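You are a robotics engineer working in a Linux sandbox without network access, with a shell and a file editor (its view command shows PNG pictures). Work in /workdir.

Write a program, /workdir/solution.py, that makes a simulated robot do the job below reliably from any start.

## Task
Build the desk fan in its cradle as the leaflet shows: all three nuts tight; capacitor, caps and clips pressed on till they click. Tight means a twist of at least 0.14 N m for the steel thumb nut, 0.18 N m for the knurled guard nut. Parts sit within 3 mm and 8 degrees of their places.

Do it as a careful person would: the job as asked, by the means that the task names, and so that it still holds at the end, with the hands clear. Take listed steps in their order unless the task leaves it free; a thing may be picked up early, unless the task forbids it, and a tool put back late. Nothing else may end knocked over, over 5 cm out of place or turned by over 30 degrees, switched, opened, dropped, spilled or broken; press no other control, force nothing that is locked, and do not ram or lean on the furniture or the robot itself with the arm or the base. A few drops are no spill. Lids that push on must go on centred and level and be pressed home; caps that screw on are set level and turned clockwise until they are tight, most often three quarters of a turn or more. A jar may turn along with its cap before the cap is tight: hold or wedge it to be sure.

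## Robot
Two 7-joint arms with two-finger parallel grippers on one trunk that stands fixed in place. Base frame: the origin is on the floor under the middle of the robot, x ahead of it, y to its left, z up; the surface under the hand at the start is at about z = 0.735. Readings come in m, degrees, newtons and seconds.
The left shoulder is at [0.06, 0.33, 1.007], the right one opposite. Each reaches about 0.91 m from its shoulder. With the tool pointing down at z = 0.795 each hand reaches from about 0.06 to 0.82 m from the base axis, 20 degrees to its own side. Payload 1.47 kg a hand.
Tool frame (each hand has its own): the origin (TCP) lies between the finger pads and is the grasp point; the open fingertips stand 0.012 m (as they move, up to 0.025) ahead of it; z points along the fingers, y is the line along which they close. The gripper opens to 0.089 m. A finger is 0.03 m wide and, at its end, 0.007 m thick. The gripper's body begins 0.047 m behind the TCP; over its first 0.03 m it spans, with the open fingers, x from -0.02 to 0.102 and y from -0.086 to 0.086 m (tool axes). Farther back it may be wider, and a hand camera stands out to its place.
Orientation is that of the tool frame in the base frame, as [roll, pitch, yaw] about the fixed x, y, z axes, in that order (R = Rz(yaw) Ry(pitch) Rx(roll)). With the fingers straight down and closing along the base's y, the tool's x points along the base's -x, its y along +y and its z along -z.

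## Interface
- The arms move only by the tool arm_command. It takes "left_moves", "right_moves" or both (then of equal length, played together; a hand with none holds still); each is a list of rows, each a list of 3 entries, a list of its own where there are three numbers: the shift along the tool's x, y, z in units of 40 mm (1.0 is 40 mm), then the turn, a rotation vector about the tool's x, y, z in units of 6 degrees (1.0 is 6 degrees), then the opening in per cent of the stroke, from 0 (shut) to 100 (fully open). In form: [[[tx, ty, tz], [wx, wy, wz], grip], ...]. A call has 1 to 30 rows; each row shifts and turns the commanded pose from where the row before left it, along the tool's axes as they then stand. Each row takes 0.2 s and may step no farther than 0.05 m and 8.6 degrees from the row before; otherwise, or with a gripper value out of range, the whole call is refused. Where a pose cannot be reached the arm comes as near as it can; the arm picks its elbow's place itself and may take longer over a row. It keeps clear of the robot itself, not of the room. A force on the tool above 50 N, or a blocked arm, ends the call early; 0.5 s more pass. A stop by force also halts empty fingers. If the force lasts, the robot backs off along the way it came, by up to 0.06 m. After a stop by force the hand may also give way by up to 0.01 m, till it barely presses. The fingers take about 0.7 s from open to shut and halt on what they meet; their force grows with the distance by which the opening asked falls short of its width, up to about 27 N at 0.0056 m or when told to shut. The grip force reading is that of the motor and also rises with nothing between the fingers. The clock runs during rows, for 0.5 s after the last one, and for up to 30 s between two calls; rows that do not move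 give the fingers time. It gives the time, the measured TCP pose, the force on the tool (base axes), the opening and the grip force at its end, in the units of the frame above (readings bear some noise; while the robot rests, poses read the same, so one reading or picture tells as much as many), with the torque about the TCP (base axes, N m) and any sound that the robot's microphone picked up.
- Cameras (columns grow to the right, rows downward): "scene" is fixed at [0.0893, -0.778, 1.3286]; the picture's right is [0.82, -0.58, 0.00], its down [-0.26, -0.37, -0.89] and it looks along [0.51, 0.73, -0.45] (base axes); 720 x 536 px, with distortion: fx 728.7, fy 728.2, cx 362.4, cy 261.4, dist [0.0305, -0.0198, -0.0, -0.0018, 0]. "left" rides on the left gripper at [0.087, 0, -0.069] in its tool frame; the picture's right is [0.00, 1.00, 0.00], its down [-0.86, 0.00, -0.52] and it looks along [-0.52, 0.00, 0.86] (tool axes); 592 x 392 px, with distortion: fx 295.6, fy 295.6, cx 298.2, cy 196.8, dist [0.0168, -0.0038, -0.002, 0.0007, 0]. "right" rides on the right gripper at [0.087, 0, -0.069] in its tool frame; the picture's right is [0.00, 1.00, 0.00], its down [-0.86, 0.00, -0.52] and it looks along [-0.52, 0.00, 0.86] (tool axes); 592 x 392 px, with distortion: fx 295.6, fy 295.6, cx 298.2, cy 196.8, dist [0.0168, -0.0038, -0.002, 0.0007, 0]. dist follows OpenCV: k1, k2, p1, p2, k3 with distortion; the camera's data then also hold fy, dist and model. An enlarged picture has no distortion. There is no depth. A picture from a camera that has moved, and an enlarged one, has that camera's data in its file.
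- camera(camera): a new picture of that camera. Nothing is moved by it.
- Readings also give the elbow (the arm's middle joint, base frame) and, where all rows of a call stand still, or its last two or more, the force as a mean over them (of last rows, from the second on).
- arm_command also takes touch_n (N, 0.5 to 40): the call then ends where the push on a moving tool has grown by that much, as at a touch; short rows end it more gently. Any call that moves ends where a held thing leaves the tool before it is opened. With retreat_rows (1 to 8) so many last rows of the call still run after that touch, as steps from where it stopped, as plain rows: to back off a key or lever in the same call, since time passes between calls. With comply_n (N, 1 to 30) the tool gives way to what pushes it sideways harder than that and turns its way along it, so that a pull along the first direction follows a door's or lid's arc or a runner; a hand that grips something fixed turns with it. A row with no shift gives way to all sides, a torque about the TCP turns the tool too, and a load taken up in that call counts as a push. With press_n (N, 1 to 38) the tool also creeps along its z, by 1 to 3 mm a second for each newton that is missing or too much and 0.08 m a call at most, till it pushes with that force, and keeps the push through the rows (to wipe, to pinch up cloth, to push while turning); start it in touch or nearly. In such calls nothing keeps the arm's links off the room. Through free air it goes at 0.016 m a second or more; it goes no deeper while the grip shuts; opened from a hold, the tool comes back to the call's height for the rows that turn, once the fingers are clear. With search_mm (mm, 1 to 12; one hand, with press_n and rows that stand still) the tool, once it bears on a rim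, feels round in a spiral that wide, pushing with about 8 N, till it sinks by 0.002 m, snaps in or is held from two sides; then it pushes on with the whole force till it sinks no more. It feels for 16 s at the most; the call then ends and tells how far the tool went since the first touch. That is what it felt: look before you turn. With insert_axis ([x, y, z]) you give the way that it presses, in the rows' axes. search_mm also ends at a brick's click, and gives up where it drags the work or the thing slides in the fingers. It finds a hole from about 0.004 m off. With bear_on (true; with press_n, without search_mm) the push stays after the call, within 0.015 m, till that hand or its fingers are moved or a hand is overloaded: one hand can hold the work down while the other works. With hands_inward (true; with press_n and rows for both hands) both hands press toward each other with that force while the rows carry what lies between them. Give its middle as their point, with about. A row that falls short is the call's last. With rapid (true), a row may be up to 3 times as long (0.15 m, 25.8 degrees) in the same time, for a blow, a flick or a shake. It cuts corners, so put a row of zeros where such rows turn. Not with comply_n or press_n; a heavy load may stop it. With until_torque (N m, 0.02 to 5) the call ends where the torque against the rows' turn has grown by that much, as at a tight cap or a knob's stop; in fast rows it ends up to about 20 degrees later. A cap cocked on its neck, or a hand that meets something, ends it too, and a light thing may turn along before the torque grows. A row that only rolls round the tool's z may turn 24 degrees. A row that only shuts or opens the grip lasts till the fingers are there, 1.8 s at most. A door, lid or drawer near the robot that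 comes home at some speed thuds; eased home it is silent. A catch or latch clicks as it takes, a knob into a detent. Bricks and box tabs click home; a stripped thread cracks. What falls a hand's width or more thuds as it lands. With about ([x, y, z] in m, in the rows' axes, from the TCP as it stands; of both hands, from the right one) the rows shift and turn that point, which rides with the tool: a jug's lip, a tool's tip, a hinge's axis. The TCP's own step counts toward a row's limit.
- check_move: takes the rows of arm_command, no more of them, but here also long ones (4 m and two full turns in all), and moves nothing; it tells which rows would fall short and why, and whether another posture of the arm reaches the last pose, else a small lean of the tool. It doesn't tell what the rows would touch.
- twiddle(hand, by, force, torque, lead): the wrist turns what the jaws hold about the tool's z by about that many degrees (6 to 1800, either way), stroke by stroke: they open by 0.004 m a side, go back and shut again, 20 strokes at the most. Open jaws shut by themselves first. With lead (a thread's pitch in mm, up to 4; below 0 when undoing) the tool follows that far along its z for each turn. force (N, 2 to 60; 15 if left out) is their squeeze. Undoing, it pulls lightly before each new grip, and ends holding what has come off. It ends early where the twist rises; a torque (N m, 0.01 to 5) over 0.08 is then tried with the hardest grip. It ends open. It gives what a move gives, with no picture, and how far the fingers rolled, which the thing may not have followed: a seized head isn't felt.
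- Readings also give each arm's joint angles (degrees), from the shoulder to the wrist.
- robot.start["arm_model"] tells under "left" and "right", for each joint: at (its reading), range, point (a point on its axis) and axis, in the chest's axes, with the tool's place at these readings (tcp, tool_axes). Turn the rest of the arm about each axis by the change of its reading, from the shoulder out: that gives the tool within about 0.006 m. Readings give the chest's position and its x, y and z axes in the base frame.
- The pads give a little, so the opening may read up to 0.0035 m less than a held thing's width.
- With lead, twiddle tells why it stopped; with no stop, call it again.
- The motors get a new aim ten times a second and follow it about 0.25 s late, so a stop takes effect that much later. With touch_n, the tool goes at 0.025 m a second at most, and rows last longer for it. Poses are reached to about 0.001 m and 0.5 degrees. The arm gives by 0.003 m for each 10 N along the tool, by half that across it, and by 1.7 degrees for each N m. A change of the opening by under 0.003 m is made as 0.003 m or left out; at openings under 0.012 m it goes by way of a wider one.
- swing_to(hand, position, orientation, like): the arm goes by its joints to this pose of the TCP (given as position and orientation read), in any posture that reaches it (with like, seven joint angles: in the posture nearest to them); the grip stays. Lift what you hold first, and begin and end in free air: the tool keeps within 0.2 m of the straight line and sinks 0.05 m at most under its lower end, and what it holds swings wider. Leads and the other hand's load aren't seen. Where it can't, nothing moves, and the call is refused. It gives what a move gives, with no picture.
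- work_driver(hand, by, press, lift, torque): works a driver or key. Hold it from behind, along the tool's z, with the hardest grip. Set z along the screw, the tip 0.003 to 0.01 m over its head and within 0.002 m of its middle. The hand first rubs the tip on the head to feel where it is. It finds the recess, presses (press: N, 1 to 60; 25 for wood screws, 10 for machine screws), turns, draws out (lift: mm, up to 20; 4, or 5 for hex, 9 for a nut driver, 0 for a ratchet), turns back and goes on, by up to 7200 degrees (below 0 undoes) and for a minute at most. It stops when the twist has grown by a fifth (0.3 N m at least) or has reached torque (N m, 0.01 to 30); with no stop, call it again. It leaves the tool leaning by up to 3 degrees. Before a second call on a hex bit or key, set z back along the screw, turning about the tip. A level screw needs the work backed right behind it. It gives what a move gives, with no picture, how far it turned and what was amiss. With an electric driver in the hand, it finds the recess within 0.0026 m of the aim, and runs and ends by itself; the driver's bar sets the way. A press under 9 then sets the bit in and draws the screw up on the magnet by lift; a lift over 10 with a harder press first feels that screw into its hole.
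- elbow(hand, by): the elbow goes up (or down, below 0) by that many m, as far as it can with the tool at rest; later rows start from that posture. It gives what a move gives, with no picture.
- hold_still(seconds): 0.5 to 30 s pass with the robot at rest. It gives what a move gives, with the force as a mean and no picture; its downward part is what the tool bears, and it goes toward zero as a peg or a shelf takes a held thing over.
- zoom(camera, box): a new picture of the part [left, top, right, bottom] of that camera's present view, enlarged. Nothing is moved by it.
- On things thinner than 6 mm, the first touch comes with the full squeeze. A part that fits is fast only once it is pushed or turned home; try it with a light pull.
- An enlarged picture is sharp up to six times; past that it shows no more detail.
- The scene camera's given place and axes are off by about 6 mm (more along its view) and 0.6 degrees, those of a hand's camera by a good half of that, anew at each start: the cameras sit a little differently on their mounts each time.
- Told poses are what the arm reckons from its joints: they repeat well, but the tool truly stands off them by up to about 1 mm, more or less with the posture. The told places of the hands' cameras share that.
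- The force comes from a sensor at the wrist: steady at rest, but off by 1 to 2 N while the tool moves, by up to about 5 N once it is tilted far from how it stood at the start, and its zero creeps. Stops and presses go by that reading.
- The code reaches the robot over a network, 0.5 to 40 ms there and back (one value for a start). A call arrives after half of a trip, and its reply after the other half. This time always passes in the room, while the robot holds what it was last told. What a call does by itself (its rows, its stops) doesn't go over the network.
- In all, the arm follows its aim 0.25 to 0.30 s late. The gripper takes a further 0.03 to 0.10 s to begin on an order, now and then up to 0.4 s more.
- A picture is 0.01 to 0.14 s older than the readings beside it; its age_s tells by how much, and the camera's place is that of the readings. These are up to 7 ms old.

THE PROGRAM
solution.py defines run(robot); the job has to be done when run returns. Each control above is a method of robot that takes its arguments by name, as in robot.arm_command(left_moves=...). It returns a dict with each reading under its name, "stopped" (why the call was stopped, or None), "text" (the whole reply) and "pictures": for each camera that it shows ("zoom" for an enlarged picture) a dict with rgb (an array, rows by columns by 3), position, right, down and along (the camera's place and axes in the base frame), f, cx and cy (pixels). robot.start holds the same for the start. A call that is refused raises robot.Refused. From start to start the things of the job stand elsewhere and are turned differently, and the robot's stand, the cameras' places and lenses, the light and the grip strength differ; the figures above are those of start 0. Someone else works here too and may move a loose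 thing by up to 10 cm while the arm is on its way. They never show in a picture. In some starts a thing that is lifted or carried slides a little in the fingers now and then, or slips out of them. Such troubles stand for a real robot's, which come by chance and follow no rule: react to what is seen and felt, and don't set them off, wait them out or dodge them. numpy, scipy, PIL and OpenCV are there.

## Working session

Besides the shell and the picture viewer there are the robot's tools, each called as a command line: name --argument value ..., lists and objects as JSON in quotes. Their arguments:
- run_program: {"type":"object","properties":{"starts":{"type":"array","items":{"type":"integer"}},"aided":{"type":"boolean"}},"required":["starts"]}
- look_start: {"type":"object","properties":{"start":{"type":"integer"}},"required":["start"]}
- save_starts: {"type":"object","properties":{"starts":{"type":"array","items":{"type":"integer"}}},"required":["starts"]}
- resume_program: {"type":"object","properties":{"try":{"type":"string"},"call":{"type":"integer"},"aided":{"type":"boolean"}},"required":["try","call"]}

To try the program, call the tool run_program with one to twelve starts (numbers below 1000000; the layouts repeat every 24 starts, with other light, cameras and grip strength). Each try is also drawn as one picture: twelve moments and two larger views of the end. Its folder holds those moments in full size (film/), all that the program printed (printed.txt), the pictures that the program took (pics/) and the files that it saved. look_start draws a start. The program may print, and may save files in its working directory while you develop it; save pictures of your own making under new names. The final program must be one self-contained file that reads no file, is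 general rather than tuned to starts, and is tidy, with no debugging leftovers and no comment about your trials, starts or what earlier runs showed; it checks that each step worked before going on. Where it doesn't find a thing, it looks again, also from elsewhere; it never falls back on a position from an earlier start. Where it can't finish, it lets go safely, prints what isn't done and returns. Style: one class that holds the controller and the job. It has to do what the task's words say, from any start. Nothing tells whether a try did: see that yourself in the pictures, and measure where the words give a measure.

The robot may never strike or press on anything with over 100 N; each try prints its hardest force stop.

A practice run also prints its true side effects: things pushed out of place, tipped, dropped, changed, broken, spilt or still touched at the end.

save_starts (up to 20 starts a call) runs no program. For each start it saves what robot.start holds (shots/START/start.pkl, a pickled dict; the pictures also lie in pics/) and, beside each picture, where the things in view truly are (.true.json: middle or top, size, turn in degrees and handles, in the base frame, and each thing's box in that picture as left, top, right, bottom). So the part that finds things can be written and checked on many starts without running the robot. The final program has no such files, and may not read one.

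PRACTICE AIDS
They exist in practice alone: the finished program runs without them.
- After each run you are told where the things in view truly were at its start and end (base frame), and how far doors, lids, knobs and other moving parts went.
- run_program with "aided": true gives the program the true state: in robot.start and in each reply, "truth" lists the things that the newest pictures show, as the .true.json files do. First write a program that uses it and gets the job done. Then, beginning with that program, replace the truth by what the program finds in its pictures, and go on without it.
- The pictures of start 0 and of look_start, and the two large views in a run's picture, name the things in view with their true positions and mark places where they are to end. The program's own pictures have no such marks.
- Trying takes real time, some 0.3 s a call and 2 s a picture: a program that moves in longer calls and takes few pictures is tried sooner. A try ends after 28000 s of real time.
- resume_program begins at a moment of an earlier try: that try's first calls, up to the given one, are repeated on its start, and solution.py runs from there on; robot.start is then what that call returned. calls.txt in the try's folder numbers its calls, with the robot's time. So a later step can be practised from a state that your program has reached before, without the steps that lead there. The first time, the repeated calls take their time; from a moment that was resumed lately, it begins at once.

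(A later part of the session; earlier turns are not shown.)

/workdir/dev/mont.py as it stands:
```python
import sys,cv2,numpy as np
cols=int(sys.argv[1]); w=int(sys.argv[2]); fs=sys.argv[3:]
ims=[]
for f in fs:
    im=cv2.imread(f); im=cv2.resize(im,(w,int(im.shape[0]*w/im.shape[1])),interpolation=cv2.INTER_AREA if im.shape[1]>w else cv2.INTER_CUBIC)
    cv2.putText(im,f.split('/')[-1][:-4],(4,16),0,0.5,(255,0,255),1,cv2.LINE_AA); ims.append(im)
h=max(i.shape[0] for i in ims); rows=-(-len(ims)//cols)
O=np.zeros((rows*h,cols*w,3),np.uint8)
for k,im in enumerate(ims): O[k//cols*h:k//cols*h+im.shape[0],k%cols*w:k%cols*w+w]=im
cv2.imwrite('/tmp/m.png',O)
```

run_program --starts '[43,44,45,46,54,28,29,31]'

```text
start 43: the program ran to its end; ended at 1556 s after 798 calls; force stops 0; side effects: none; picture: runs/027_start43/film.png
truly, at the start (base frame, m): bronze bush middle [0.552, 0.076, 0.741], turned 85.0 degrees; oil wick ring middle [0.658, -0.172, 0.739], turned -151.0 degrees; motor stator middle [0.39, -0.084, 0.753], turned 83.0 degrees; motor rotor middle [0.601, -0.277, 0.795], turned -178.0 degrees; thrust collar middle [0.507, -0.292, 0.74], turned -110.0 degrees; spacer sleeve middle [0.493, -0.363, 0.741], turned -15.0 degrees; spacer sleeve middle [0.458, -0.037, 0.741], turned 119.0 degrees; motor end bell middle [0.462, -0.428, 0.754], turned 175.0 degrees; rear fan guard middle [0.691, 0.207, 0.757], turned -84.0 degrees; fan propeller middle [0.342, 0.194, 0.744], turned -167.0 degrees; front fan guard middle [0.763, -0.366, 0.754], turned 179.0 degrees; steel thumb nut middle [0.469, -0.205, 0.741], turned 9.0 degrees; steel thumb nut middle [0.501, -0.083, 0.741], turned 21.0 degrees; motor capacitor middle [0.727, -0.103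, 0.743], turned -90.0 degrees; knurled guard nut middle [0.501, -0.146, 0.74], turned 142.0 degrees; spinner cap middle [0.497, 0.121, 0.742], turned 41.0 degrees
truly, at the end (base frame, m): bronze bush middle [0.59, -0.057, 0.762], turned 80.0 degrees; oil wick ring middle [0.59, -0.057, 0.76], turned -121.0 degrees; motor stator middle [0.59, -0.057, 0.785], turned 90.0 degrees; motor rotor middle [0.59, -0.057, 0.817], turned -135.0 degrees; spacer sleeve middle [0.59, -0.105, 0.801], turned 41.0 degrees; spacer sleeve middle [0.59, -0.008, 0.801], turned 164.0 degrees; motor end bell middle [0.59, -0.057, 0.826], turned -90.0 degrees; rear fan guard middle [0.591, -0.057, 0.853], turned -90.0 degrees; fan propeller middle [0.582, -0.052, 0.857], turned 150.0 degrees; front fan guard middle [0.592, -0.057, 0.88], turned -90.0 degrees; steel thumb nut middle [0.59, -0.105, 0.818], turned 28.0 degrees; steel thumb nut middle [0.59, -0.009, 0.818], turned 49.0 degrees; motor capacitor middle [0.54, -0.057, 0.763], turned -90.0 degrees; knurled guard nut middle [0.59, -0.057, 0.839], turned -66.0 degrees; spinner cap middle [0.59, -0.057, 0.874], turned 26.0 degrees; rim clip middle [0.592, 0.039, 0.872], turned 109.0 degrees
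Setback: the capacitor has slipped out of the fingers.
Setback: the rotor would not go home.
Setback: the thumb nut has slipped out of the fingers.
The fan is built.

start 44: the program ran to its end; ended at 1296 s after 666 calls; force stops 0; side effects: none; picture: runs/027_start44/film.png
truly, at the start (base frame, m): bronze bush middle [0.478, 0.182, 0.741], turned -129.0 degrees; oil wick ring middle [0.511, -0.151, 0.739], turned 121.0 degrees; motor stator middle [0.509, -0.021, 0.753], turned -1.0 degrees; motor rotor middle [0.644, 0.057, 0.795], turned 176.0 degrees; thrust collar middle [0.696, 0.088, 0.74], turned -42.0 degrees; spacer sleeve middle [0.435, 0.25, 0.741], turned -151.0 degrees; spacer sleeve middle [0.7, -0.016, 0.741], turned 24.0 degrees; motor end bell middle [0.4, -0.124, 0.754], turned -4.0 degrees; rear fan guard middle [0.694, 0.388, 0.757], turned -91.0 degrees; fan propeller middle [0.362, 0.403, 0.744], turned -66.0 degrees; front fan guard middle [0.706, -0.142, 0.754], turned -6.0 degrees; steel thumb nut middle [0.381, 0.006, 0.741], turned -158.0 degrees; steel thumb nut middle [0.433, -0.238, 0.741], turned -88.0 degrees; motor capacitor middle [0.422, 0.134, 0.743], turned -56.0 degrees; knurled guard nut middle [0.496, 0.269, 0.74], turned 164.0 degrees; spinner cap middle [0.687, 0.21, 0.742], turned 51.0 degrees
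truly, at the end (base frame, m): bronze bush middle [0.59, 0.143, 0.762], turned -143.0 degrees; oil wick ring middle [0.59, 0.144, 0.76], turned 89.0 degrees; motor stator middle [0.59, 0.143, 0.785], turned 90.0 degrees; motor rotor middle [0.59, 0.143, 0.817], turned -170.0 degrees; thrust collar middle [0.59, 0.143, 0.8], turned -51.0 degrees; spacer sleeve middle [0.59, 0.191, 0.801], turned 149.0 degrees; motor end bell middle [0.59, 0.143, 0.826], turned 90.0 degrees; rear fan guard middle [0.591, 0.143, 0.853], turned -90.0 degrees; fan propeller middle [0.59, 0.133, 0.857], turned -90.0 degrees; front fan guard middle [0.591, 0.142, 0.88], turned 90.0 degrees; steel thumb nut middle [0.59, 0.191, 0.818], turned 158.0 degrees; motor capacitor middle [0.54, 0.143, 0.763], turned 90.0 degrees; knurled guard nut middle [0.59, 0.143, 0.839], turned 50.0 degrees; spinner cap middle [0.59, 0.143, 0.874], turned -85.0 degrees; rim clip middle [0.59, 0.047, 0.872], turned -118.0 degrees; rim clip middle [0.591, 0.239, 0.872], turned -93.0 degrees
Setback: the capacitor is not between the fingers.
Setback: the stator has slipped out of the fingers.
The fan is built.

start 45: the program ran to its end; ended at 1146 s after 640 calls; force stops 0; side effects: none; picture: runs/027_start45/film.png
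truly, at the start (base frame, m): bronze bush middle [0.688, -0.098, 0.741], turned 137.0 degrees; oil wick ring middle [0.747, -0.122, 0.739], turned -78.0 degrees; motor stator middle [0.587, -0.214, 0.753], turned -86.0 degrees; motor rotor middle [0.528, 0.072, 0.795], turned 5.0 degrees; thrust collar middle [0.569, 0.329, 0.74], turned 2.0 degrees; spacer sleeve middle [0.786, -0.011, 0.741], turned 177.0 degrees; spacer sleeve middle [0.482, -0.241, 0.741], turned -74.0 degrees; motor end bell middle [0.394, -0.172, 0.754], turned -118.0 degrees; rear fan guard middle [0.702, 0.237, 0.757], turned -93.0 degrees; fan propeller middle [0.455, 0.251, 0.744], turned -7.0 degrees; front fan guard middle [0.75, -0.279, 0.754], turned 0.0 degrees; steel thumb nut middle [0.607, -0.383, 0.741], turned -18.0 degrees; steel thumb nut middle [0.404, -0.288, 0.741], turned 50.0 degrees; motor capacitor middle [0.589, -0.115, 0.743], turned -29.0 degrees; knurled guard nut middle [0.394, -0.043, 0.74], turned 63.0 degrees; spinner cap middle [0.735, -0.01, 0.742], turned -77.0 degrees
truly, at the end (base frame, m): bronze bush middle [0.64, -0.007, 0.762], turned 77.0 degrees; oil wick ring middle [0.64, -0.006, 0.76], turned -32.0 degrees; motor stator middle [0.64, -0.007, 0.785], turned -90.0 degrees; motor rotor middle [0.639, -0.007, 0.817], turned -10.0 degrees; thrust collar middle [0.639, -0.008, 0.8], turned -27.0 degrees; spacer sleeve middle [0.64, 0.041, 0.801], turned 174.0 degrees; motor end bell middle [0.64, -0.007, 0.826], turned -90.0 degrees; rear fan guard middle [0.641, -0.007, 0.853], turned -90.0 degrees; fan propeller middle [0.648, -0.002, 0.857], turned 30.0 degrees; front fan guard middle [0.641, -0.007, 0.88], turned 90.0 degrees; steel thumb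 nut middle [0.64, 0.041, 0.818], turned 80.0 degrees; motor capacitor middle [0.59, -0.007, 0.763], turned -90.0 degrees; knurled guard nut middle [0.64, -0.007, 0.839], turned 33.0 degrees; spinner cap middle [0.639, -0.007, 0.874], turned -47.0 degrees; rim clip middle [0.641, 0.089, 0.872], turned -89.0 degrees; rim clip middle [0.641, -0.103, 0.872], turned 166.0 degrees
Setback: the oil wick ring is not between the fingers.
The fan is built.

start 46: the program ran to its end; ended at 2279 s after 1156 calls; force stops 0; side effects: none; picture: runs/027_start46/film.png
truly, at the start (base frame, m): bronze bush middle [0.6, 0.174, 0.741], turned 110.0 degrees; oil wick ring middle [0.654, 0.122, 0.739], turned 100.0 degrees; motor stator middle [0.574, -0.059, 0.753], turned 171.0 degrees; motor rotor middle [0.525, -0.18, 0.795], turned 128.0 degrees; thrust collar middle [0.747, -0.059, 0.74], turned -116.0 degrees; spacer sleeve middle [0.677, 0.064, 0.741], turned -102.0 degrees; spacer sleeve middle [0.562, -0.127, 0.741], turned -171.0 degrees; motor end bell middle [0.435, -0.228, 0.754], turned -94.0 degrees; rear fan guard middle [0.71, 0.298, 0.757], turned -90.0 degrees; fan propeller middle [0.525, 0.308, 0.744], turned -90.0 degrees; front fan guard middle [0.669, -0.251, 0.754], turned 0.0 degrees; steel thumb nut middle [0.504, -0.234, 0.741], turned 49.0 degrees; steel thumb nut middle [0.525, -0.351, 0.741], turned -20.0 degrees; motor capacitor middle [0.329, 0.239, 0.743], turned 165.0 degrees; knurled guard nut middle [0.432, 0.182, 0.74], turned 118.0 degrees; spinner cap middle [0.715, 0.14, 0.742], turned -32.0 degrees
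truly, at the end (base frame, m): bronze bush middle [0.59, 0.043, 0.762], turned 96.0 degrees; oil wick ring middle [0.59, 0.042, 0.76], turned 30.0 degrees; motor stator middle [0.59, 0.043, 0.785], turned 90.0 degrees; motor rotor middle [0.59, 0.042, 0.817], turned 134.0 degrees; spacer sleeve middle [0.59, 0.091, 0.801], turned -146.0 degrees; spacer sleeve middle [0.59, -0.004, 0.801], turned -126.0 degrees; motor end bell middle [0.59, 0.042, 0.826], turned -90.0 degrees; rear fan guard middle [0.591, 0.042, 0.853], turned -90.0 degrees; fan propeller middle [0.571, 0.1, 0.865], turned -91.0 degrees; front fan guard middle [0.669, -0.251, 0.754], turned 0.0 degrees; steel thumb nut middle [0.59, 0.091, 0.818], turned 69.0 degrees; motor capacitor middle [0.54, 0.043, 0.763], turned -90.0 degrees; knurled guard nut middle [0.59, 0.042, 0.839], turned 90.0 degrees; spinner cap middle [0.715, 0.14, 0.742], turned -32.0 degrees; rim clip middle [0.453, -0.011, 0.743], turned -72.0 degrees; rim clip middle [0.678, -0.133, 0.743], turned -18.0 degrees
Setback: the thrust collar has slipped out of the fingers.
Setback: the propeller has slipped out of the fingers.
Setback: the propeller was not found.
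Setback: the propeller was not found.
Setback: the propeller was not found.
Setback: the propeller was not found.
Setback: the propeller was not found.
Setback: the propeller was not found.
Setback: the propeller was not found.
Stopped: the propeller could not be fitted. Not fitted: propeller, spinner cap, front guard, guard clip, guard clip, badge cap

start 54: the program ran to its end; ended at 1928 s after 878 calls; force stops 0; side effects: none; picture: runs/027_start54/film.png
truly, at the start (base frame, m): bronze bush middle [0.509, 0.188, 0.741], turned 43.0 degrees; oil wick ring middle [0.781, -0.056, 0.739], turned 164.0 degrees; motor stator middle [0.354, -0.228, 0.753], turned 9.0 degrees; motor rotor middle [0.564, 0.115, 0.795], turned 12.0 degrees; thrust collar middle [0.487, -0.178, 0.74], turned -56.0 degrees; spacer sleeve middle [0.809, 0.06, 0.741], turned -83.0 degrees; spacer sleeve middle [0.589, -0.086, 0.741], turned -64.0 degrees; motor end bell middle [0.432, -0.008, 0.754], turned 19.0 degrees; rear fan guard middle [0.725, 0.294, 0.757], turned -76.0 degrees; fan propeller middle [0.409, 0.269, 0.744], turned -91.0 degrees; front fan guard middle [0.72, -0.255, 0.754], turned -1.0 degrees; steel thumb nut middle [0.565, -0.263, 0.741], turned -42.0 degrees; steel thumb nut middle [0.724, -0.041, 0.741], turned -154.0 degrees; motor capacitor middle [0.712, 0.111, 0.743], turned 34.0 degrees; knurled guard nut middle [0.424, 0.113, 0.74], turned -10.0 degrees; spinner cap middle [0.716, 0.056, 0.742], turned -121.0 degrees
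truly, at the end (base frame, m): bronze bush middle [0.64, 0.043, 0.762], turned 31.0 degrees; oil wick ring middle [0.64, 0.043, 0.76], turned 150.0 degrees; motor stator middle [0.641, 0.043, 0.785], turned 90.0 degrees; motor rotor middle [0.64, 0.043, 0.817], turned 12.0 degrees; thrust collar middle [0.64, 0.043, 0.8], turned -41.0 degrees; spacer sleeve middle [0.64, 0.092, 0.801], turned -97.0 degrees; spacer sleeve middle [0.639, -0.005, 0.801], turned -36.0 degrees; motor end bell middle [0.64, 0.043, 0.826], turned 90.0 degrees; rear fan guard middle [0.725, 0.294, 0.757], turned -76.0 degrees; fan propeller middle [0.409, 0.269, 0.744], turned -91.0 degrees; front fan guard middle [0.72, -0.255, 0.754], turned -1.0 degrees; steel thumb nut middle [0.565, -0.263, 0.741], turned -42.0 degrees; steel thumb nut middle [0.717, -0.015, 0.741], turned -128.0 degrees; motor capacitor middle [0.405, -0.121, 0.748], turned -91.0 degrees; knurled guard nut middle [0.424, 0.113, 0.74], turned -10.0 degrees; spinner cap middle [0.569, -0.161, 0.742], turned -166.0 degrees
Setback: the fingers met something on the way to the spacer sleeve.
Setback: the fingers did not close on the thumb nut.
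Setback: there is no room to take the thumb nut.
Setback: there is no room to take the thumb nut.
Setback: there is no room to take the thumb nut.
Setback: there is no room to take the thumb nut.
Setback: there is no room to take the thumb nut.
Setback: there is no room to take the thumb nut.
Setback: there is no room to take the thumb nut.
Stopped: the thumb nut could not be fitted. Not fitted: thumb nut, thumb nut, capacitor, rear guard, guard nut, propeller, spinner cap, front guard, guard clip, guard clip, badge cap

start 28: the program ran to its end; ended at 1258 s after 671 calls; force stops 0; side effects: none; picture: runs/027_start28/film.png
truly, at the start (base frame, m): bronze bush middle [0.707, 0.074, 0.741], turned 17.0 degrees; oil wick ring middle [0.577, 0.195, 0.739], turned 40.0 degrees; motor stator middle [0.525, -0.122, 0.753], turned 0.0 degrees; motor rotor middle [0.72, -0.032, 0.795], turned -87.0 degrees; thrust collar middle [0.507, -0.22, 0.74], turned 24.0 degrees; spacer sleeve middle [0.627, 0.132, 0.741], turned 86.0 degrees; spacer sleeve middle [0.557, -0.247, 0.741], turned -157.0 degrees; motor end bell middle [0.361, -0.085, 0.754], turned -114.0 degrees; rear fan guard middle [0.708, 0.304, 0.757], turned -91.0 degrees; fan propeller middle [0.31, 0.182, 0.744], turned 51.0 degrees; front fan guard middle [0.7, -0.229, 0.754], turned 0.0 degrees; steel thumb nut middle [0.486, 0.005, 0.741], turned -118.0 degrees; steel thumb nut middle [0.701, -0.083, 0.741], turned 33.0 degrees; motor capacitor middle [0.493, 0.212, 0.743], turned -87.0 degrees; knurled guard nut middle [0.463, 0.065, 0.74], turned 132.0 degrees; spinner cap middle [0.524, 0.138, 0.742], turned 33.0 degrees
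truly, at the end (base frame, m): bronze bush middle [0.59, 0.043, 0.762], turned 3.0 degrees; oil wick ring middle [0.591, 0.043, 0.76], turned 10.0 degrees; motor stator middle [0.59, 0.044, 0.785], turned 90.0 degrees; thrust collar middle [0.59, 0.043, 0.8], turned 47.0 degrees; spacer sleeve middle [0.59, 0.091, 0.801], turned 116.0 degrees; spacer sleeve middle [0.59, -0.005, 0.801], turned -112.0 degrees; motor end bell middle [0.59, 0.043, 0.826], turned -90.0 degrees; rear fan guard middle [0.59, 0.043, 0.853], turned -89.0 degrees; fan propeller middle [0.599, 0.048, 0.857], turned 30.0 degrees; front fan guard middle [0.591, 0.043, 0.88], turned 91.0 degrees; steel thumb nut middle [0.59, 0.091, 0.818], turned -176.0 degrees; steel thumb nut middle [0.59, -0.005, 0.818], turned 53.0 degrees; motor capacitor middle [0.54, 0.043, 0.763], turned -90.0 degrees; knurled guard nut middle [0.59, 0.043, 0.839], turned 137.0 degrees; spinner cap middle [0.59, 0.043, 0.874], turned -28.0 degrees; rim clip middle [0.589, 0.139, 0.872], turned 19.0 degrees
Setback: the guard nut is not between the fingers.
The fan is built.

start 29: the program ran to its end; ended at 1285 s after 654 calls; force stops 0; side effects: none; picture: runs/027_start29/film.png
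truly, at the start (base frame, m): bronze bush middle [0.513, -0.08, 0.741], turned 13.0 degrees; oil wick ring middle [0.667, -0.082, 0.739], turned -119.0 degrees; motor stator middle [0.502, -0.27, 0.753], turned -177.0 degrees; motor rotor middle [0.732, -0.091, 0.752], turned 93.0 degrees; thrust collar middle [0.685, -0.204, 0.74], turned -53.0 degrees; spacer sleeve middle [0.481, 0.024, 0.741], turned -22.0 degrees; spacer sleeve middle [0.406, -0.446, 0.741], turned -45.0 degrees; motor end bell middle [0.298, -0.244, 0.754], turned -165.0 degrees; rear fan guard middle [0.683, 0.213, 0.757], turned -93.0 degrees; fan propeller middle [0.4, 0.236, 0.744], turned -85.0 degrees; front fan guard middle [0.695, -0.326, 0.754], turned 2.0 degrees; steel thumb nut middle [0.523, -0.166, 0.741], turned -11.0 degrees; steel thumb nut middle [0.383, -0.097, 0.741], turned -164.0 degrees; motor capacitor middle [0.503, 0.125, 0.743], turned 11.0 degrees; knurled guard nut middle [0.315, 0.011, 0.74], turned 48.0 degrees; spinner cap middle [0.66, 0.023, 0.742], turned 78.0 degrees
truly, at the end (base frame, m): bronze bush middle [0.59, -0.057, 0.762], turned 62.0 degrees; oil wick ring middle [0.59, -0.057, 0.76], turned -90.0 degrees; motor stator middle [0.59, -0.056, 0.785], turned -90.0 degrees; motor rotor middle [0.59, -0.057, 0.817], turned -15.0 degrees; thrust collar middle [0.59, -0.057, 0.8], turned -46.0 degrees; spacer sleeve middle [0.59, -0.009, 0.801], turned 8.0 degrees; rear fan guard middle [0.591, -0.057, 0.853], turned -90.0 degrees; fan propeller middle [0.59, -0.067, 0.857], turned -90.0 degrees; front fan guard middle [0.592, -0.058, 0.88], turned 90.0 degrees; steel thumb nut middle [0.59, -0.105, 0.818], turned 10.0 degrees; steel thumb nut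 middle [0.59, -0.009, 0.818], turned -154.0 degrees; motor capacitor middle [0.54, -0.057, 0.763], turned -90.0 degrees; knurled guard nut middle [0.59, -0.057, 0.839], turned 53.0 degrees; spinner cap middle [0.59, -0.057, 0.874], turned 93.0 degrees; rim clip middle [0.451, 0.019, 0.742], turned 135.0 degrees; rim clip middle [0.474, -0.071, 0.743], turned -40.0 degrees
Setback: the guard clip did not click.
Setback: the guard clip did not stay as it was set down.
Setback: the left hand did not get where it was sent.
Setback: the left hand did not get where it was sent.
Setback: the left hand did not get where it was sent.
Setback: the left hand did not get where it was sent.
Setback: the left hand did not get where it was sent.
Setback: the left hand did not get where it was sent.
Stopped: the guard clip could not be fitted. Not fitted: guard clip, guard clip, badge cap

start 31: the program ran to its end; ended at 1803 s after 946 calls; force stops 0; side effects: none; picture: runs/027_start31/film.png
truly, at the start (base frame, m): bronze bush middle [0.61, 0.063, 0.741], turned -86.0 degrees; oil wick ring middle [0.76, -0.145, 0.739], turned 29.0 degrees; motor stator middle [0.578, -0.276, 0.753], turned -76.0 degrees; motor rotor middle [0.601, -0.392, 0.795], turned 36.0 degrees; thrust collar middle [0.536, 0.178, 0.74], turned -138.0 degrees; spacer sleeve middle [0.758, -0.076, 0.741], turned -39.0 degrees; spacer sleeve middle [0.398, -0.274, 0.741], turned -87.0 degrees; motor end bell middle [0.513, -0.488, 0.754], turned -150.0 degrees; rear fan guard middle [0.849, 0.258, 0.757], turned 169.0 degrees; fan propeller middle [0.377, 0.124, 0.744], turned -156.0 degrees; front fan guard middle [0.75, -0.379, 0.754], turned 0.0 degrees; steel thumb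 nut middle [0.439, -0.318, 0.741], turned -73.0 degrees; steel thumb nut middle [0.714, -0.24, 0.741], turned -143.0 degrees; motor capacitor middle [0.654, 0.095, 0.743], turned 43.0 degrees; knurled guard nut middle [0.387, -0.007, 0.74], turned 17.0 degrees; spinner cap middle [0.584, 0.115, 0.742], turned -138.0 degrees
truly, at the end (base frame, m): bronze bush middle [0.641, -0.107, 0.762], turned -78.0 degrees; oil wick ring middle [0.639, -0.107, 0.76], turned 74.0 degrees; motor stator middle [0.64, -0.106, 0.785], turned -90.0 degrees; thrust collar middle [0.641, -0.107, 0.8], turned -164.0 degrees; spacer sleeve middle [0.64, -0.154, 0.801], turned -52.0 degrees; motor end bell middle [0.641, -0.107, 0.826], turned -76.0 degrees; rear fan guard middle [0.641, -0.107, 0.853], turned 110.0 degrees; fan propeller middle [0.633, -0.102, 0.857], turned 150.0 degrees; front fan guard middle [0.641, -0.107, 0.88], turned 109.0 degrees; steel thumb nut middle [0.64, -0.059, 0.818], turned -138.0 degrees; motor capacitor middle [0.59, -0.107, 0.763], turned -90.0 degrees; knurled guard nut middle [0.641, -0.107, 0.839], turned 13.0 degrees; spinner cap middle [0.641, -0.107, 0.874], turned -168.0 degrees; rim clip middle [0.45, -0.06, 0.743], turned -45.0 degrees; rim clip middle [0.609, -0.017, 0.872], turned -62.0 degrees; guard cap middle [0.483, -0.203, 0.742], turned -140.0 degrees
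Setback: the capacitor is not between the fingers.
Setback: the guard clip is not seen on its seat.
Setback: the guard clip is not seen on its seat.
Setback: the guard clip did not click.
Setback: the guard clip did not click.
Setback: the guard clip did not click.
Setback: the guard clip did not click.
Setback: the guard clip did not click.
Setback: the guard clip did not click.
Setback: the guard clip did not click.
Stopped: the guard clip could not be fitted. Not fitted: guard clip, badge cap
```

```bash
cd /workdir; dev/ex 027_start31 027_start29 027_start54 027_start46 027_start44 027_start43; cat dev/ls
```

```text
== 027_start31
 take capacitor [653.1 97.1 742.7] (left, 7.1, 48, 4, -9.000000000000002
! capacitor is not between the fingers.
 hunt2 capacitor 5 14s 0.52 [268 -28 8] s90
 RETRIEVE capacitor (([268., -28., 8]), 90, 0.52) TRUE {}
 insert 78s height 130.44
! guard clip is not seen on its seat.
 hunt4 guard clip 5 5s 0.59 [94 19 138] s1; 0.13 [95 29 7] s90
 RETRIEVE guard clip (([94., 19., 138]), 1, 0.59) TRUE {}
 insert 36s height 130.58
! guard clip is not seen on its seat.
 hunt6 guard clip 5 4s 0.52 [-94 -21 138] s1; 0.16 [-82 -19 7] s90
 RETRIEVE guard clip (([-94., -21., 138]), 1, 0.52) TRUE {}
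 insert 46s height 132.42
! guard clip did not click.
 insert 102s height 126.34
! guard clip did not click.
 insert 322s height 125.73
! guard clip did not click.
 insert 16s height 127.52
! guard clip did not click.
 insert 20s height 127.66
! guard clip did not click.
 insert 17s height 126.57
! guard clip did not click.
 insert 17s height 127.60
! guard clip did not click.
PRINT Stopped: the guard clip could not be fitted Not fitted: guard clip, badge cap
== 027_start29
 insert 103s height 127.43
! guard clip did not click.
! guard clip did not stay as it was set down.
 hunt2 guard clip 5 6s 0.44 [80 141 9] s90
 RETRIEVE guard clip (([80., 141., 9]), 90, 0.44) TRUE {}
 take guard clip [451.1 18.3 740.3] (left, 20.4, -48, -4, -9.000000000000002
! left hand did not get where it was sent.
 take guard clip [451.1 18.3 740.3] (left, 20.1, -48, -4, -9.000000000000002
! left hand did not get where it was sent.
 take guard clip [451.1 18.3 740.3] (left, 20.1, -48, -4, -9.000000000000002
! left hand did not get where it was sent.
 take guard clip [451.1 18.3 740.3] (left, 20.1, -48, -4, -9.000000000000002
! left hand did not get where it was sent.
 take guard clip [451.1 18.3 740.3] (left, 20.1, -48, -4, -9.000000000000002
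! left hand did not get where it was sent.
 take guard clip [451.1 18.3 740.3] (left, 20.1, -48, -4, -9.000000000000002
! left hand did not get where it was sent.
PRINT Stopped: the guard clip could not be fitted Not fitted: guard clip, guard clip, badge cap
== 027_start54
 take spacer sleeve [810.3 61.7 743.4] (left, 6.7, -24, 4, 2.0
! fingers met something on the way to the spacer sleeve.
 hunt2 spacer sleeve 3 3s 0.53 [17 -169 8] s1
 RETRIEVE spacer sleeve (([17., -169., 8]), 1, 0.53) TRUE {}
 take thumb nut [726.1 -39.4 743.4] (right, 3.7, -12, 0, 2.0
! fingers did not close on the thumb nut.
 hunt11 thumb nut 4 3s 0.17 [-418 -118 10] s90; 0.13 [-401 -154 10] s90; 0.12 [-405 -135 10] s90
 RETRIEVE thumb nut (([-59., -77., 5]), 180, 0.35) TRUE {}
!re is no room to take the thumb nut.
 hunt14 thumb nut 1 1s 0.58 [-146 -215 17] s89; 0.19 [-140 -206 4] s90; -0.14 [-142 -177 10] s98
 RETRIEVE thumb nut (([-146., -215., 17]), 89, 0.58) TRUE {}
!re is no room to take the thumb nut.
 hunt24 thumb nut 5 3s 0.23 [-418 -119 10] s90; 0.18 [-406 -123 22] s89; 0.15 [-405 -132 10] s90
 RETRIEVE thumb nut (([-59., -77., 6]), 180, 0.35) TRUE {}
!re is no room to take the thumb nut.
 hunt27 thumb nut 1 1s 0.58 [-143 -215 23] s90; 0.39 [-140 -206 10] s90; -0.05 [-134 -180 10] s90
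 RETRIEVE thumb nut (([-143., -215., 23]), 90, 0.58) TRUE {}
!re is no room to take the thumb nut.
 hunt38 thumb nut 5 3s 0.23 [-418 -123 10] s90; 0.18 [-406 -123 33] s91; -0.22 [-417 -119 -10] s91
 RETRIEVE thumb nut (([-59., -77., 5]), 180, 0.35) TRUE {}
!re is no room to take the thumb nut.
 hunt41 thumb nut 1 1s 0.57 [-146 -215 17] s90; 0.34 [-140 -219 31] s86; 0.05 [-141 -180 19] s96
 RETRIEVE thumb nut (([-146., -215., 17]), 90, 0.57) TRUE {}
!re is no room to take the thumb nut.
 hunt43 thumb nut 1 1s 0.50 [-203 -237 9] s92; 0.29 [-215 -231 15] s88; 0.04 [-234 -243 10] s90
 RETRIEVE thumb nut (([-203., -237., 9]), 92, 0.5) TRUE {}
!re is no room to take the thumb nut.
PRINT Stopped: the thumb nut could not be fitted Not fitted: thumb nut, thumb nut, capacitor, rear guard, guard nut, propeller, sp
== 027_start46
 take thrust collar [450.8 -100.9 739.2] (right, 3.6, -12, 0, 1.5
! thrust collar has slipped out of the fingers.
 hunt2 thrust collar 5 5s 0.65 [-110 103 6] s0
 RETRIEVE thrust collar (([-110., 103., 6]), 0, 0.65) TRUE {}
 take propeller [524.3 316.9 743.6] (left, 2.4, 0, 0, 12.8
! propeller has slipped out of the fingers.
 hunt6 propeller 16 3s 0.17 [-1 -0 123] s3; 0.08 [-415 154 9] s0; 0.05 [82 -5 9] s0
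 RETRIEVE propeller None TRUE {}
! propeller was not found.
 hunt9 propeller 16 3s 0.17 [71 -8 167] s55; 0.08 [-416 155 9] s0; 0.05 [82 -6 9] s0
 RETRIEVE propeller None TRUE {}
! propeller was not found.
 hunt12 propeller 16 3s 0.17 [71 -8 168] s55; 0.08 [-417 155 9] s0; 0.05 [74 -16 9] s0
 RETRIEVE propeller None TRUE {}
! propeller was not found.
 hunt15 propeller 16 5s 0.17 [71 -9 167] s55; 0.09 [-411 141 9] s0; 0.05 [82 -5 9] s0
 RETRIEVE propeller None TRUE {}
! propeller was not found.
 hunt18 propeller 16 5s 0.17 [71 -8 167] s55; 0.09 [-397 155 9] s0; 0.05 [83 -5 9] s0
 RETRIEVE propeller None TRUE {}
! propeller was not found.
 hunt21 propeller 16 5s 0.17 [-1 0 125] s6; 0.10 [-396 -197 9] s0; 0.05 [82 -6 9] s0
 RETRIEVE propeller None TRUE {}
! propeller was not found.
 hunt24 propeller 16 4s 0.17 [71 -8 164] s54; 0.11 [-396 -198 9] s0; 0.05 [74 -17 9] s0
 RETRIEVE propeller None TRUE {}
! propeller was not found.
PRINT Stopped: the propeller could not be fitted Not fitted: propeller, spinner cap, front guard, guard clip, guard clip, badge ca
== 027_start44
 take capacitor [421.3 133.7 743.2] (left, 7.5, -48, -4, 1.5
! capacitor is not between the fingers.
 hunt2 capacitor 5 18s 0.48 [52 180 9] s90
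 RETRIEVE capacitor (([52., 180., 9]), 90, 0.48) TRUE {}
 take stator [509.9 -21.6 753 ] (left, 1.0, 0, 0, 11.0
! stator has slipped out of the fingers.
 hunt4 stator 5 20s 0.54 [-170 86 19] s0
 RETRIEVE stator (([-170., 86., 19]), 0, 0.54) TRUE {}
 insert 18s height 155.40
PRINT The fan is built.
== 027_start43
 take capacitor [726.3 -101.9 741.8] (right, 7.9, 48, 4, -9.000000000000002
! capacitor has slipped out of the fingers.
 hunt2 capacitor 5 18s 0.47 [102 139 9] s90
 RETRIEVE capacitor (([102., 139., 9]), 90, 0.47) TRUE {}
 take rotor [601.4 -277.6 793.6] (right, 0.5, 0, 0, 66.0
! rotor would not go home.
 take thumb nut [500.3 -83.2 739.8] (right, 2.1, 0, 0, 2.0
! thumb nut has slipped out of the fingers.
 hunt5 thumb nut 5 5s 0.44 [-168 50 12] s93
 RETRIEVE thumb nut (([-168., 50., 12]), 93, 0.44) TRUE {}
 insert 24s height 156.57
PRINT The fan is built.
#!/bin/bash
# dev/ls run from-pattern to-pattern : short log
d=$(ls -d /workdir/runs/$1* | tail -1)
sed -n "/${2:-.}/,/${3:-^END}/p" $d/log.txt | grep -v '^ *File\|^    [a-z~^]\|^  *[~^]\|^== check' | sed 's/np.float64//g' | { [ -n "$ALL" ] && cat || grep -v "arm_c . [0-9]*  t.*[0-9]  *$\|swing . 0  t.*[0-9]  *$\|'touch_n': [56]} t.*[0-9]  *$\|'until_torque': 0.11} t.*[0-9]  *$"; } | sed "s/stopped in row/row/; s/ (left hand)//; s/ (right hand)//; s/the left tool //; s/the right tool //; s/  */ /g; s/\[ /[/g; s/'//g; s/arm_c //; s/the torque grew by the amount.*/TORQUE/; s/{went since[^}]*}//; s/thumb //; s/guard clip/clip/" | cut -c1-${W:-170} | head -${N:-70}
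```

```bash
cd /workdir; N=120 dev/ls 027_start31 "STEP 7 " "STEP 11 " | grep -v "until_torque: 0.11} .*TORQ" | cut -c1-175
```

```text
STEP 7 end bell clock 614.60 real 1066
 take end bell [514.3 -488.2 754.3] (right, 1.2, 0, 0, 27.5, open, 28, az, -30, 30)
 fit129 take end bell sup 0.49 col 1.00 d [-1.3 0.6 1. ] [0. -0. 0.2] at [-381.3 126.8 0.7] slant 0.00
 fit130 take end bell sup 0.49 col 0.56 d [0.2 0.3 0.4] [0. -0. -0.] at [-381. 126.6 1.1] slant 0.00
 fit131 weigh_up end bell sup 0.57 col 0.20 d [-0.4 -0.1 -0.2] [0. 0.1 0.4] at [-380.5 127. 20.7] slant 0.20
 fit132 weigh_up end bell sup 0.52 col 0.30 d [-0.1 -0.1 0.1] [-0.1 0.2 -0.1] at [1.1 -0. 157.3] slant 0.45
 fit133 sight rotor sup 0.62 col 0.83 d [-0.1 0.4 -0.1] [-0.1 -0.1 0. ] at [0.4 0.1 21.4] slant 0.15
 #321 r 20 {touch_n: 6} t 640.80 [640.9 -105.9 873.7] F [0.3, -0.8, 0.5] T 0.00 az 30 j3 18 w 17.50 28.50 row 19: TOUCH 
 #322 r 2 {press_n: 8, search_mm: 3} t 648.20 [636.8 -102. 866.9] F [1.2, -0.8, -1.6] T 0.04 az 31 j3 18 w 17.30 27.60 row 2: SANK 
 fit134 weigh_up end bell sup 0.28 col 0.00 d [0.1 0.2 0. ] [-0.9 2. 0.4] at [0.6 -1.5 157.2] slant 2.39
 fit135 sight rotor sup 0.59 col 0.88 d [-0.4 0.3 -0.1] [0.2 -0.2 0. ] at [0.3 0.4 21.4] slant 0.27
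 insert 73s height 71.83
 fit136 fit_part end bell sup 0.32 col 1.00 d [0.4 -0.3 0.3] [0.2 -0.2 1.2] at [-0.3 -0.4 72.6] slant 0.31
STEP 8 nut clock 662.90 real 1160
 take nut [714.5 -239.4 740.8] (right, 1.2, 0, 0, 2.0, open, 30, az, 15, 60)
 fit137 take nut sup 0.56 col 1.00 d [-1.1 -0.1 0.1] [0. 0. 0.] at [-133. -73.4 0.1] slant 0.00
 fit138 take nut sup 0.57 col 1.00 d [-0.4 -0.6 0.2] [-0. 0. 0.] at [-133.6 -73. 0.3] slant 0.00
 fit139 weigh_up nut sup 0.55 col 1.00 d [-0.2 -0.4 -0.4] [0. -0.2 0. ] at [-133.5 -72.3 20.2] slant 0.15
 fit140 weigh_up nut sup 0.56 col 0.76 d [0.1 -0. -0.1] [0. 0. 0.] at [47.4 -0.3 103. ] slant 0.04
 fit141 sight cradle sup 0.45 col 0.00 d [-0. 0.1 -0.1] [0. 0. 0.2] at [0.1 0. -0.1] slant 0.00
 #348 r 4 {touch_n: 6} t 682.20 [639.8 -58.4 845.8] F [-0.1, -0.8, -0.2] T 0.00 az 60 j3 7 w 19.70 27.80 row 4: TOUCH 
 #349 r 2 {press_n: 8, search_mm: 3} t 689.30 [639.7 -58.9 842.7] F [0.1, -0.1, 0.3] T 0.02 az 61 j3 8 w 19.20 28.40 row 2: SANK 
 insert 28s height 81.42
 #386 r 26 {until_torque: 0.196} t 782.70 [640.3 -59.4 839.9] F [-1.2, -1.9, 0.4] T -0.01 az 136 j3 26 w 19.70 27.80 row 6: TORQUE
 fit142 fit_part nut sup 0.54 col 1.00 d [0.1 0.1 1.5] [-0.6 -0.3 0. ] at [48.1 -0.1 78.8] slant 0.67
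STEP 9 nut clock 786.10 real 1363
 take nut [440.2 -316.5 740.8] (right, 1.3, 0, 0, 2.0, open, 30, az, 0, 60)
 fit143 take nut sup 0.52 col 1.00 d [-1.5 -1.1 0.1] [0. 0. 0.] at [-211.3 201.3 0.1] slant 0.00
 fit144 take nut sup 0.57 col 1.00 d [-1.1 -0.2 0.2] [-0. 0. 0.] at [-211.5 202.4 0.3] slant 0.00
 fit145 weigh_up nut sup 0.56 col 1.00 d [-0. -0.7 -0.3] [0. -0.3 0. ] at [-211.2 202.2 20.8] slant 0.19
 fit146 weigh_up nut sup 0.52 col 0.82 d [0.1 -0.1 -0.1] [0. -0.1 0. ] at [-48.1 -0.6 103. ] slant 0.30
 fit147 sight cradle sup 0.48 col 0.00 d [-0. -0.3 0.1] [0. -0. 0.2] at [-0.3 0. 0.1] slant 0.00
 #405 r 4 {touch_n: 6} t 807.00 [640.9 -154.8 845.8] F [-0.2, -1.0, 0.4] T 0.00 az 60 j3 -4 w 19.20 28.10 row 4: TOUCH 
 #406 r 2 {press_n: 8, search_mm: 3} t 814.10 [640.1 -154.9 841.1] F [-0.3, -0.9, 1.3] T 0.02 az 60 j3 -4 w 19.20 28.20 row 2: SANK 
 insert 31s height 80.59
 #443 r 26 {until_torque: 0.196} t 907.20 [639.8 -154.3 840.1] F [-0.9, -0.3, 0.2] T -0.06 az 141 j3 18 w 19.70 27.70 row 5: TORQUE
 fit148 fit_part nut sup 0.51 col 1.00 d [0. 0.1 1. ] [-0.5 -0.2 -0. ] at [-47.9 -0. 78.3] slant 0.51
STEP 10 capacitor clock 910.50 real 1537
 take capacitor [489.8 0.3 747.8] (right, 2.9, 12, 0, 10.0, open, 44, az, 0, 180)
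 fit149 take capacitor sup 0.61 col 0.96 d [-2.3 -0.3 -0. ] [0. -0. 0.3] at [106.3 152.6 -0.1] slant 0.00
 fit150 take capacitor sup 0.65 col 1.00 d [-0.5 0.2 0.1] [0. -0. 0.1] at [106.5 153.2 -0. ] slant 0.00
 fit151 weigh_up capacitor sup 0.62 col 1.00 d [-0.2 0.3 -0. ] [0. 0.2 -0.1] at [105.9 153.4 19.5] slant 0.30
 fit152 weigh_up capacitor sup 0.57 col 1.00 d [-0.1 0. -0.1] [0. 0.9 -0. ] at [0.4 48.7 37.2] slant 0.64
 fit153 sight cradle sup 0.46 col 0.00 d [-0.3 -0.2 0.1] [-0. 0. 0.2] at [-0.2 0.3 0.1] slant 0.00
 insert 17s height 16.71
 #462 r 5 {press_n: 10} t 934.50 [584.9 -106.6 786.6] F [-1.1, -1.2, 9.9] T 0.02 az -180 j3 22 w 34.00 28.10 
 #463 r 5 {press_n: 15} t 936.10 [585.1 -106.5 786.3] F [-2.4, -2.8, 14.8] T 0.03 az -180 j3 22 w 34.00 27.80 
 #464 r 5 {press_n: 20} t 937.70 [584.9 -106.8 785.2] F [-5.2, -4.2, 20.1] T 0.01 az -180 j3 22 w 34.00 27.80 {heard: snap}
 fit154 fit_part capacitor sup 0.64 col 1.00 d [0.1 -0.1 -0.9] [-0. 2.8 0.2] at [-0.1 49.9 15.1] slant 2.75
STEP 11 rear guard clock 940.60 real 1569
```

```bash
cd /workdir/runs/027_start31; python3 ../../dev/mont.py 3 520 f130.jpg f132.jpg f134.jpg f135.jpg f136.jpg f142.jpg; ALL=1 N=30 ../../dev/ls 027_start31 "fit133" "fit136" | cut -c1-150
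```

```text
 fit133 sight rotor sup 0.62 col 0.83 d [-0.1 0.4 -0.1] [-0.1 -0.1 0. ] at [0.4 0.1 21.4] slant 0.15
 #319 r 1 t 635.20 [639.5 -105.2 939.7] F [0.1, -0.4, -0.7] T 0.00 az 31 j3 18 w 18.10 27.60 
 #320 r 4 {touch_n: 5} t 636.60 [640.2 -105. 933.3] F [0.1, -0.7, -0.8] T 0.01 az 31 j3 18 w 18.10 28.10 
 #321 r 20 {touch_n: 6} t 640.80 [640.9 -105.9 873.7] F [0.3, -0.8, 0.5] T 0.00 az 30 j3 18 w 17.50 28.50 row 19: TOUCH 
 #322 r 2 {press_n: 8, search_mm: 3} t 648.20 [636.8 -102. 866.9] F [1.2, -0.8, -1.6] T 0.04 az 31 j3 18 w 17.30 27.60 row 2: SANK 
 #323 r 11 t 651.00 [636.4 -100.8 943.8] F [0.0, -0.7, -0.7] T 0.00 az 31 j3 19 w 17.30 27.80 
 #324 r 4 t 652.30 [640.9 -105. 943.4] F [0.0, -0.5, -0.7] T 0.01 az 31 j3 19 w 17.30 27.70 
 fit134 weigh_up end bell sup 0.28 col 0.00 d [0.1 0.2 0. ] [-0.9 2. 0.4] at [0.6 -1.5 157.2] slant 2.39
 fit135 sight rotor sup 0.59 col 0.88 d [-0.4 0.3 -0.1] [0.2 -0.2 0. ] at [0.3 0.4 21.4] slant 0.27
 #327 r 1 t 654.40 [641.3 -105.8 940.6] F [0.0, -0.6, -0.7] T -0.01 az 31 j3 19 w 17.30 27.40 
 #328 r 4 {touch_n: 5} t 655.80 [641.5 -105.3 934.1] F [0.4, -0.4, -0.5] T 0.00 az 31 j3 19 w 17.30 27.80 
 #329 r 20 {touch_n: 6} t 660.30 [642.1 -106.5 858.9] F [-0.2, 0.0, 2.8] T 0.01 az 31 j3 18 w 17.30 27.60 
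 insert 73s height 71.83
 #330 r 1 t 661.30 [641.9 -106.8 856.4] F [0.1, -0.3, 0.3] T 0.00 az 31 j3 18 w 27.50 0.10 
 #331 r 5 t 662.90 [641.4 -106.6 907.2] F [0.1, -0.6, 0.0] T 0.00 az 31 j3 18 w 27.50 0.10 
 fit136 fit_part end bell sup 0.32 col 1.00 d [0.4 -0.3 0.3] [0.2 -0.2 1.2] at [-0.3 -0.4 72.6] slant 0.31
```

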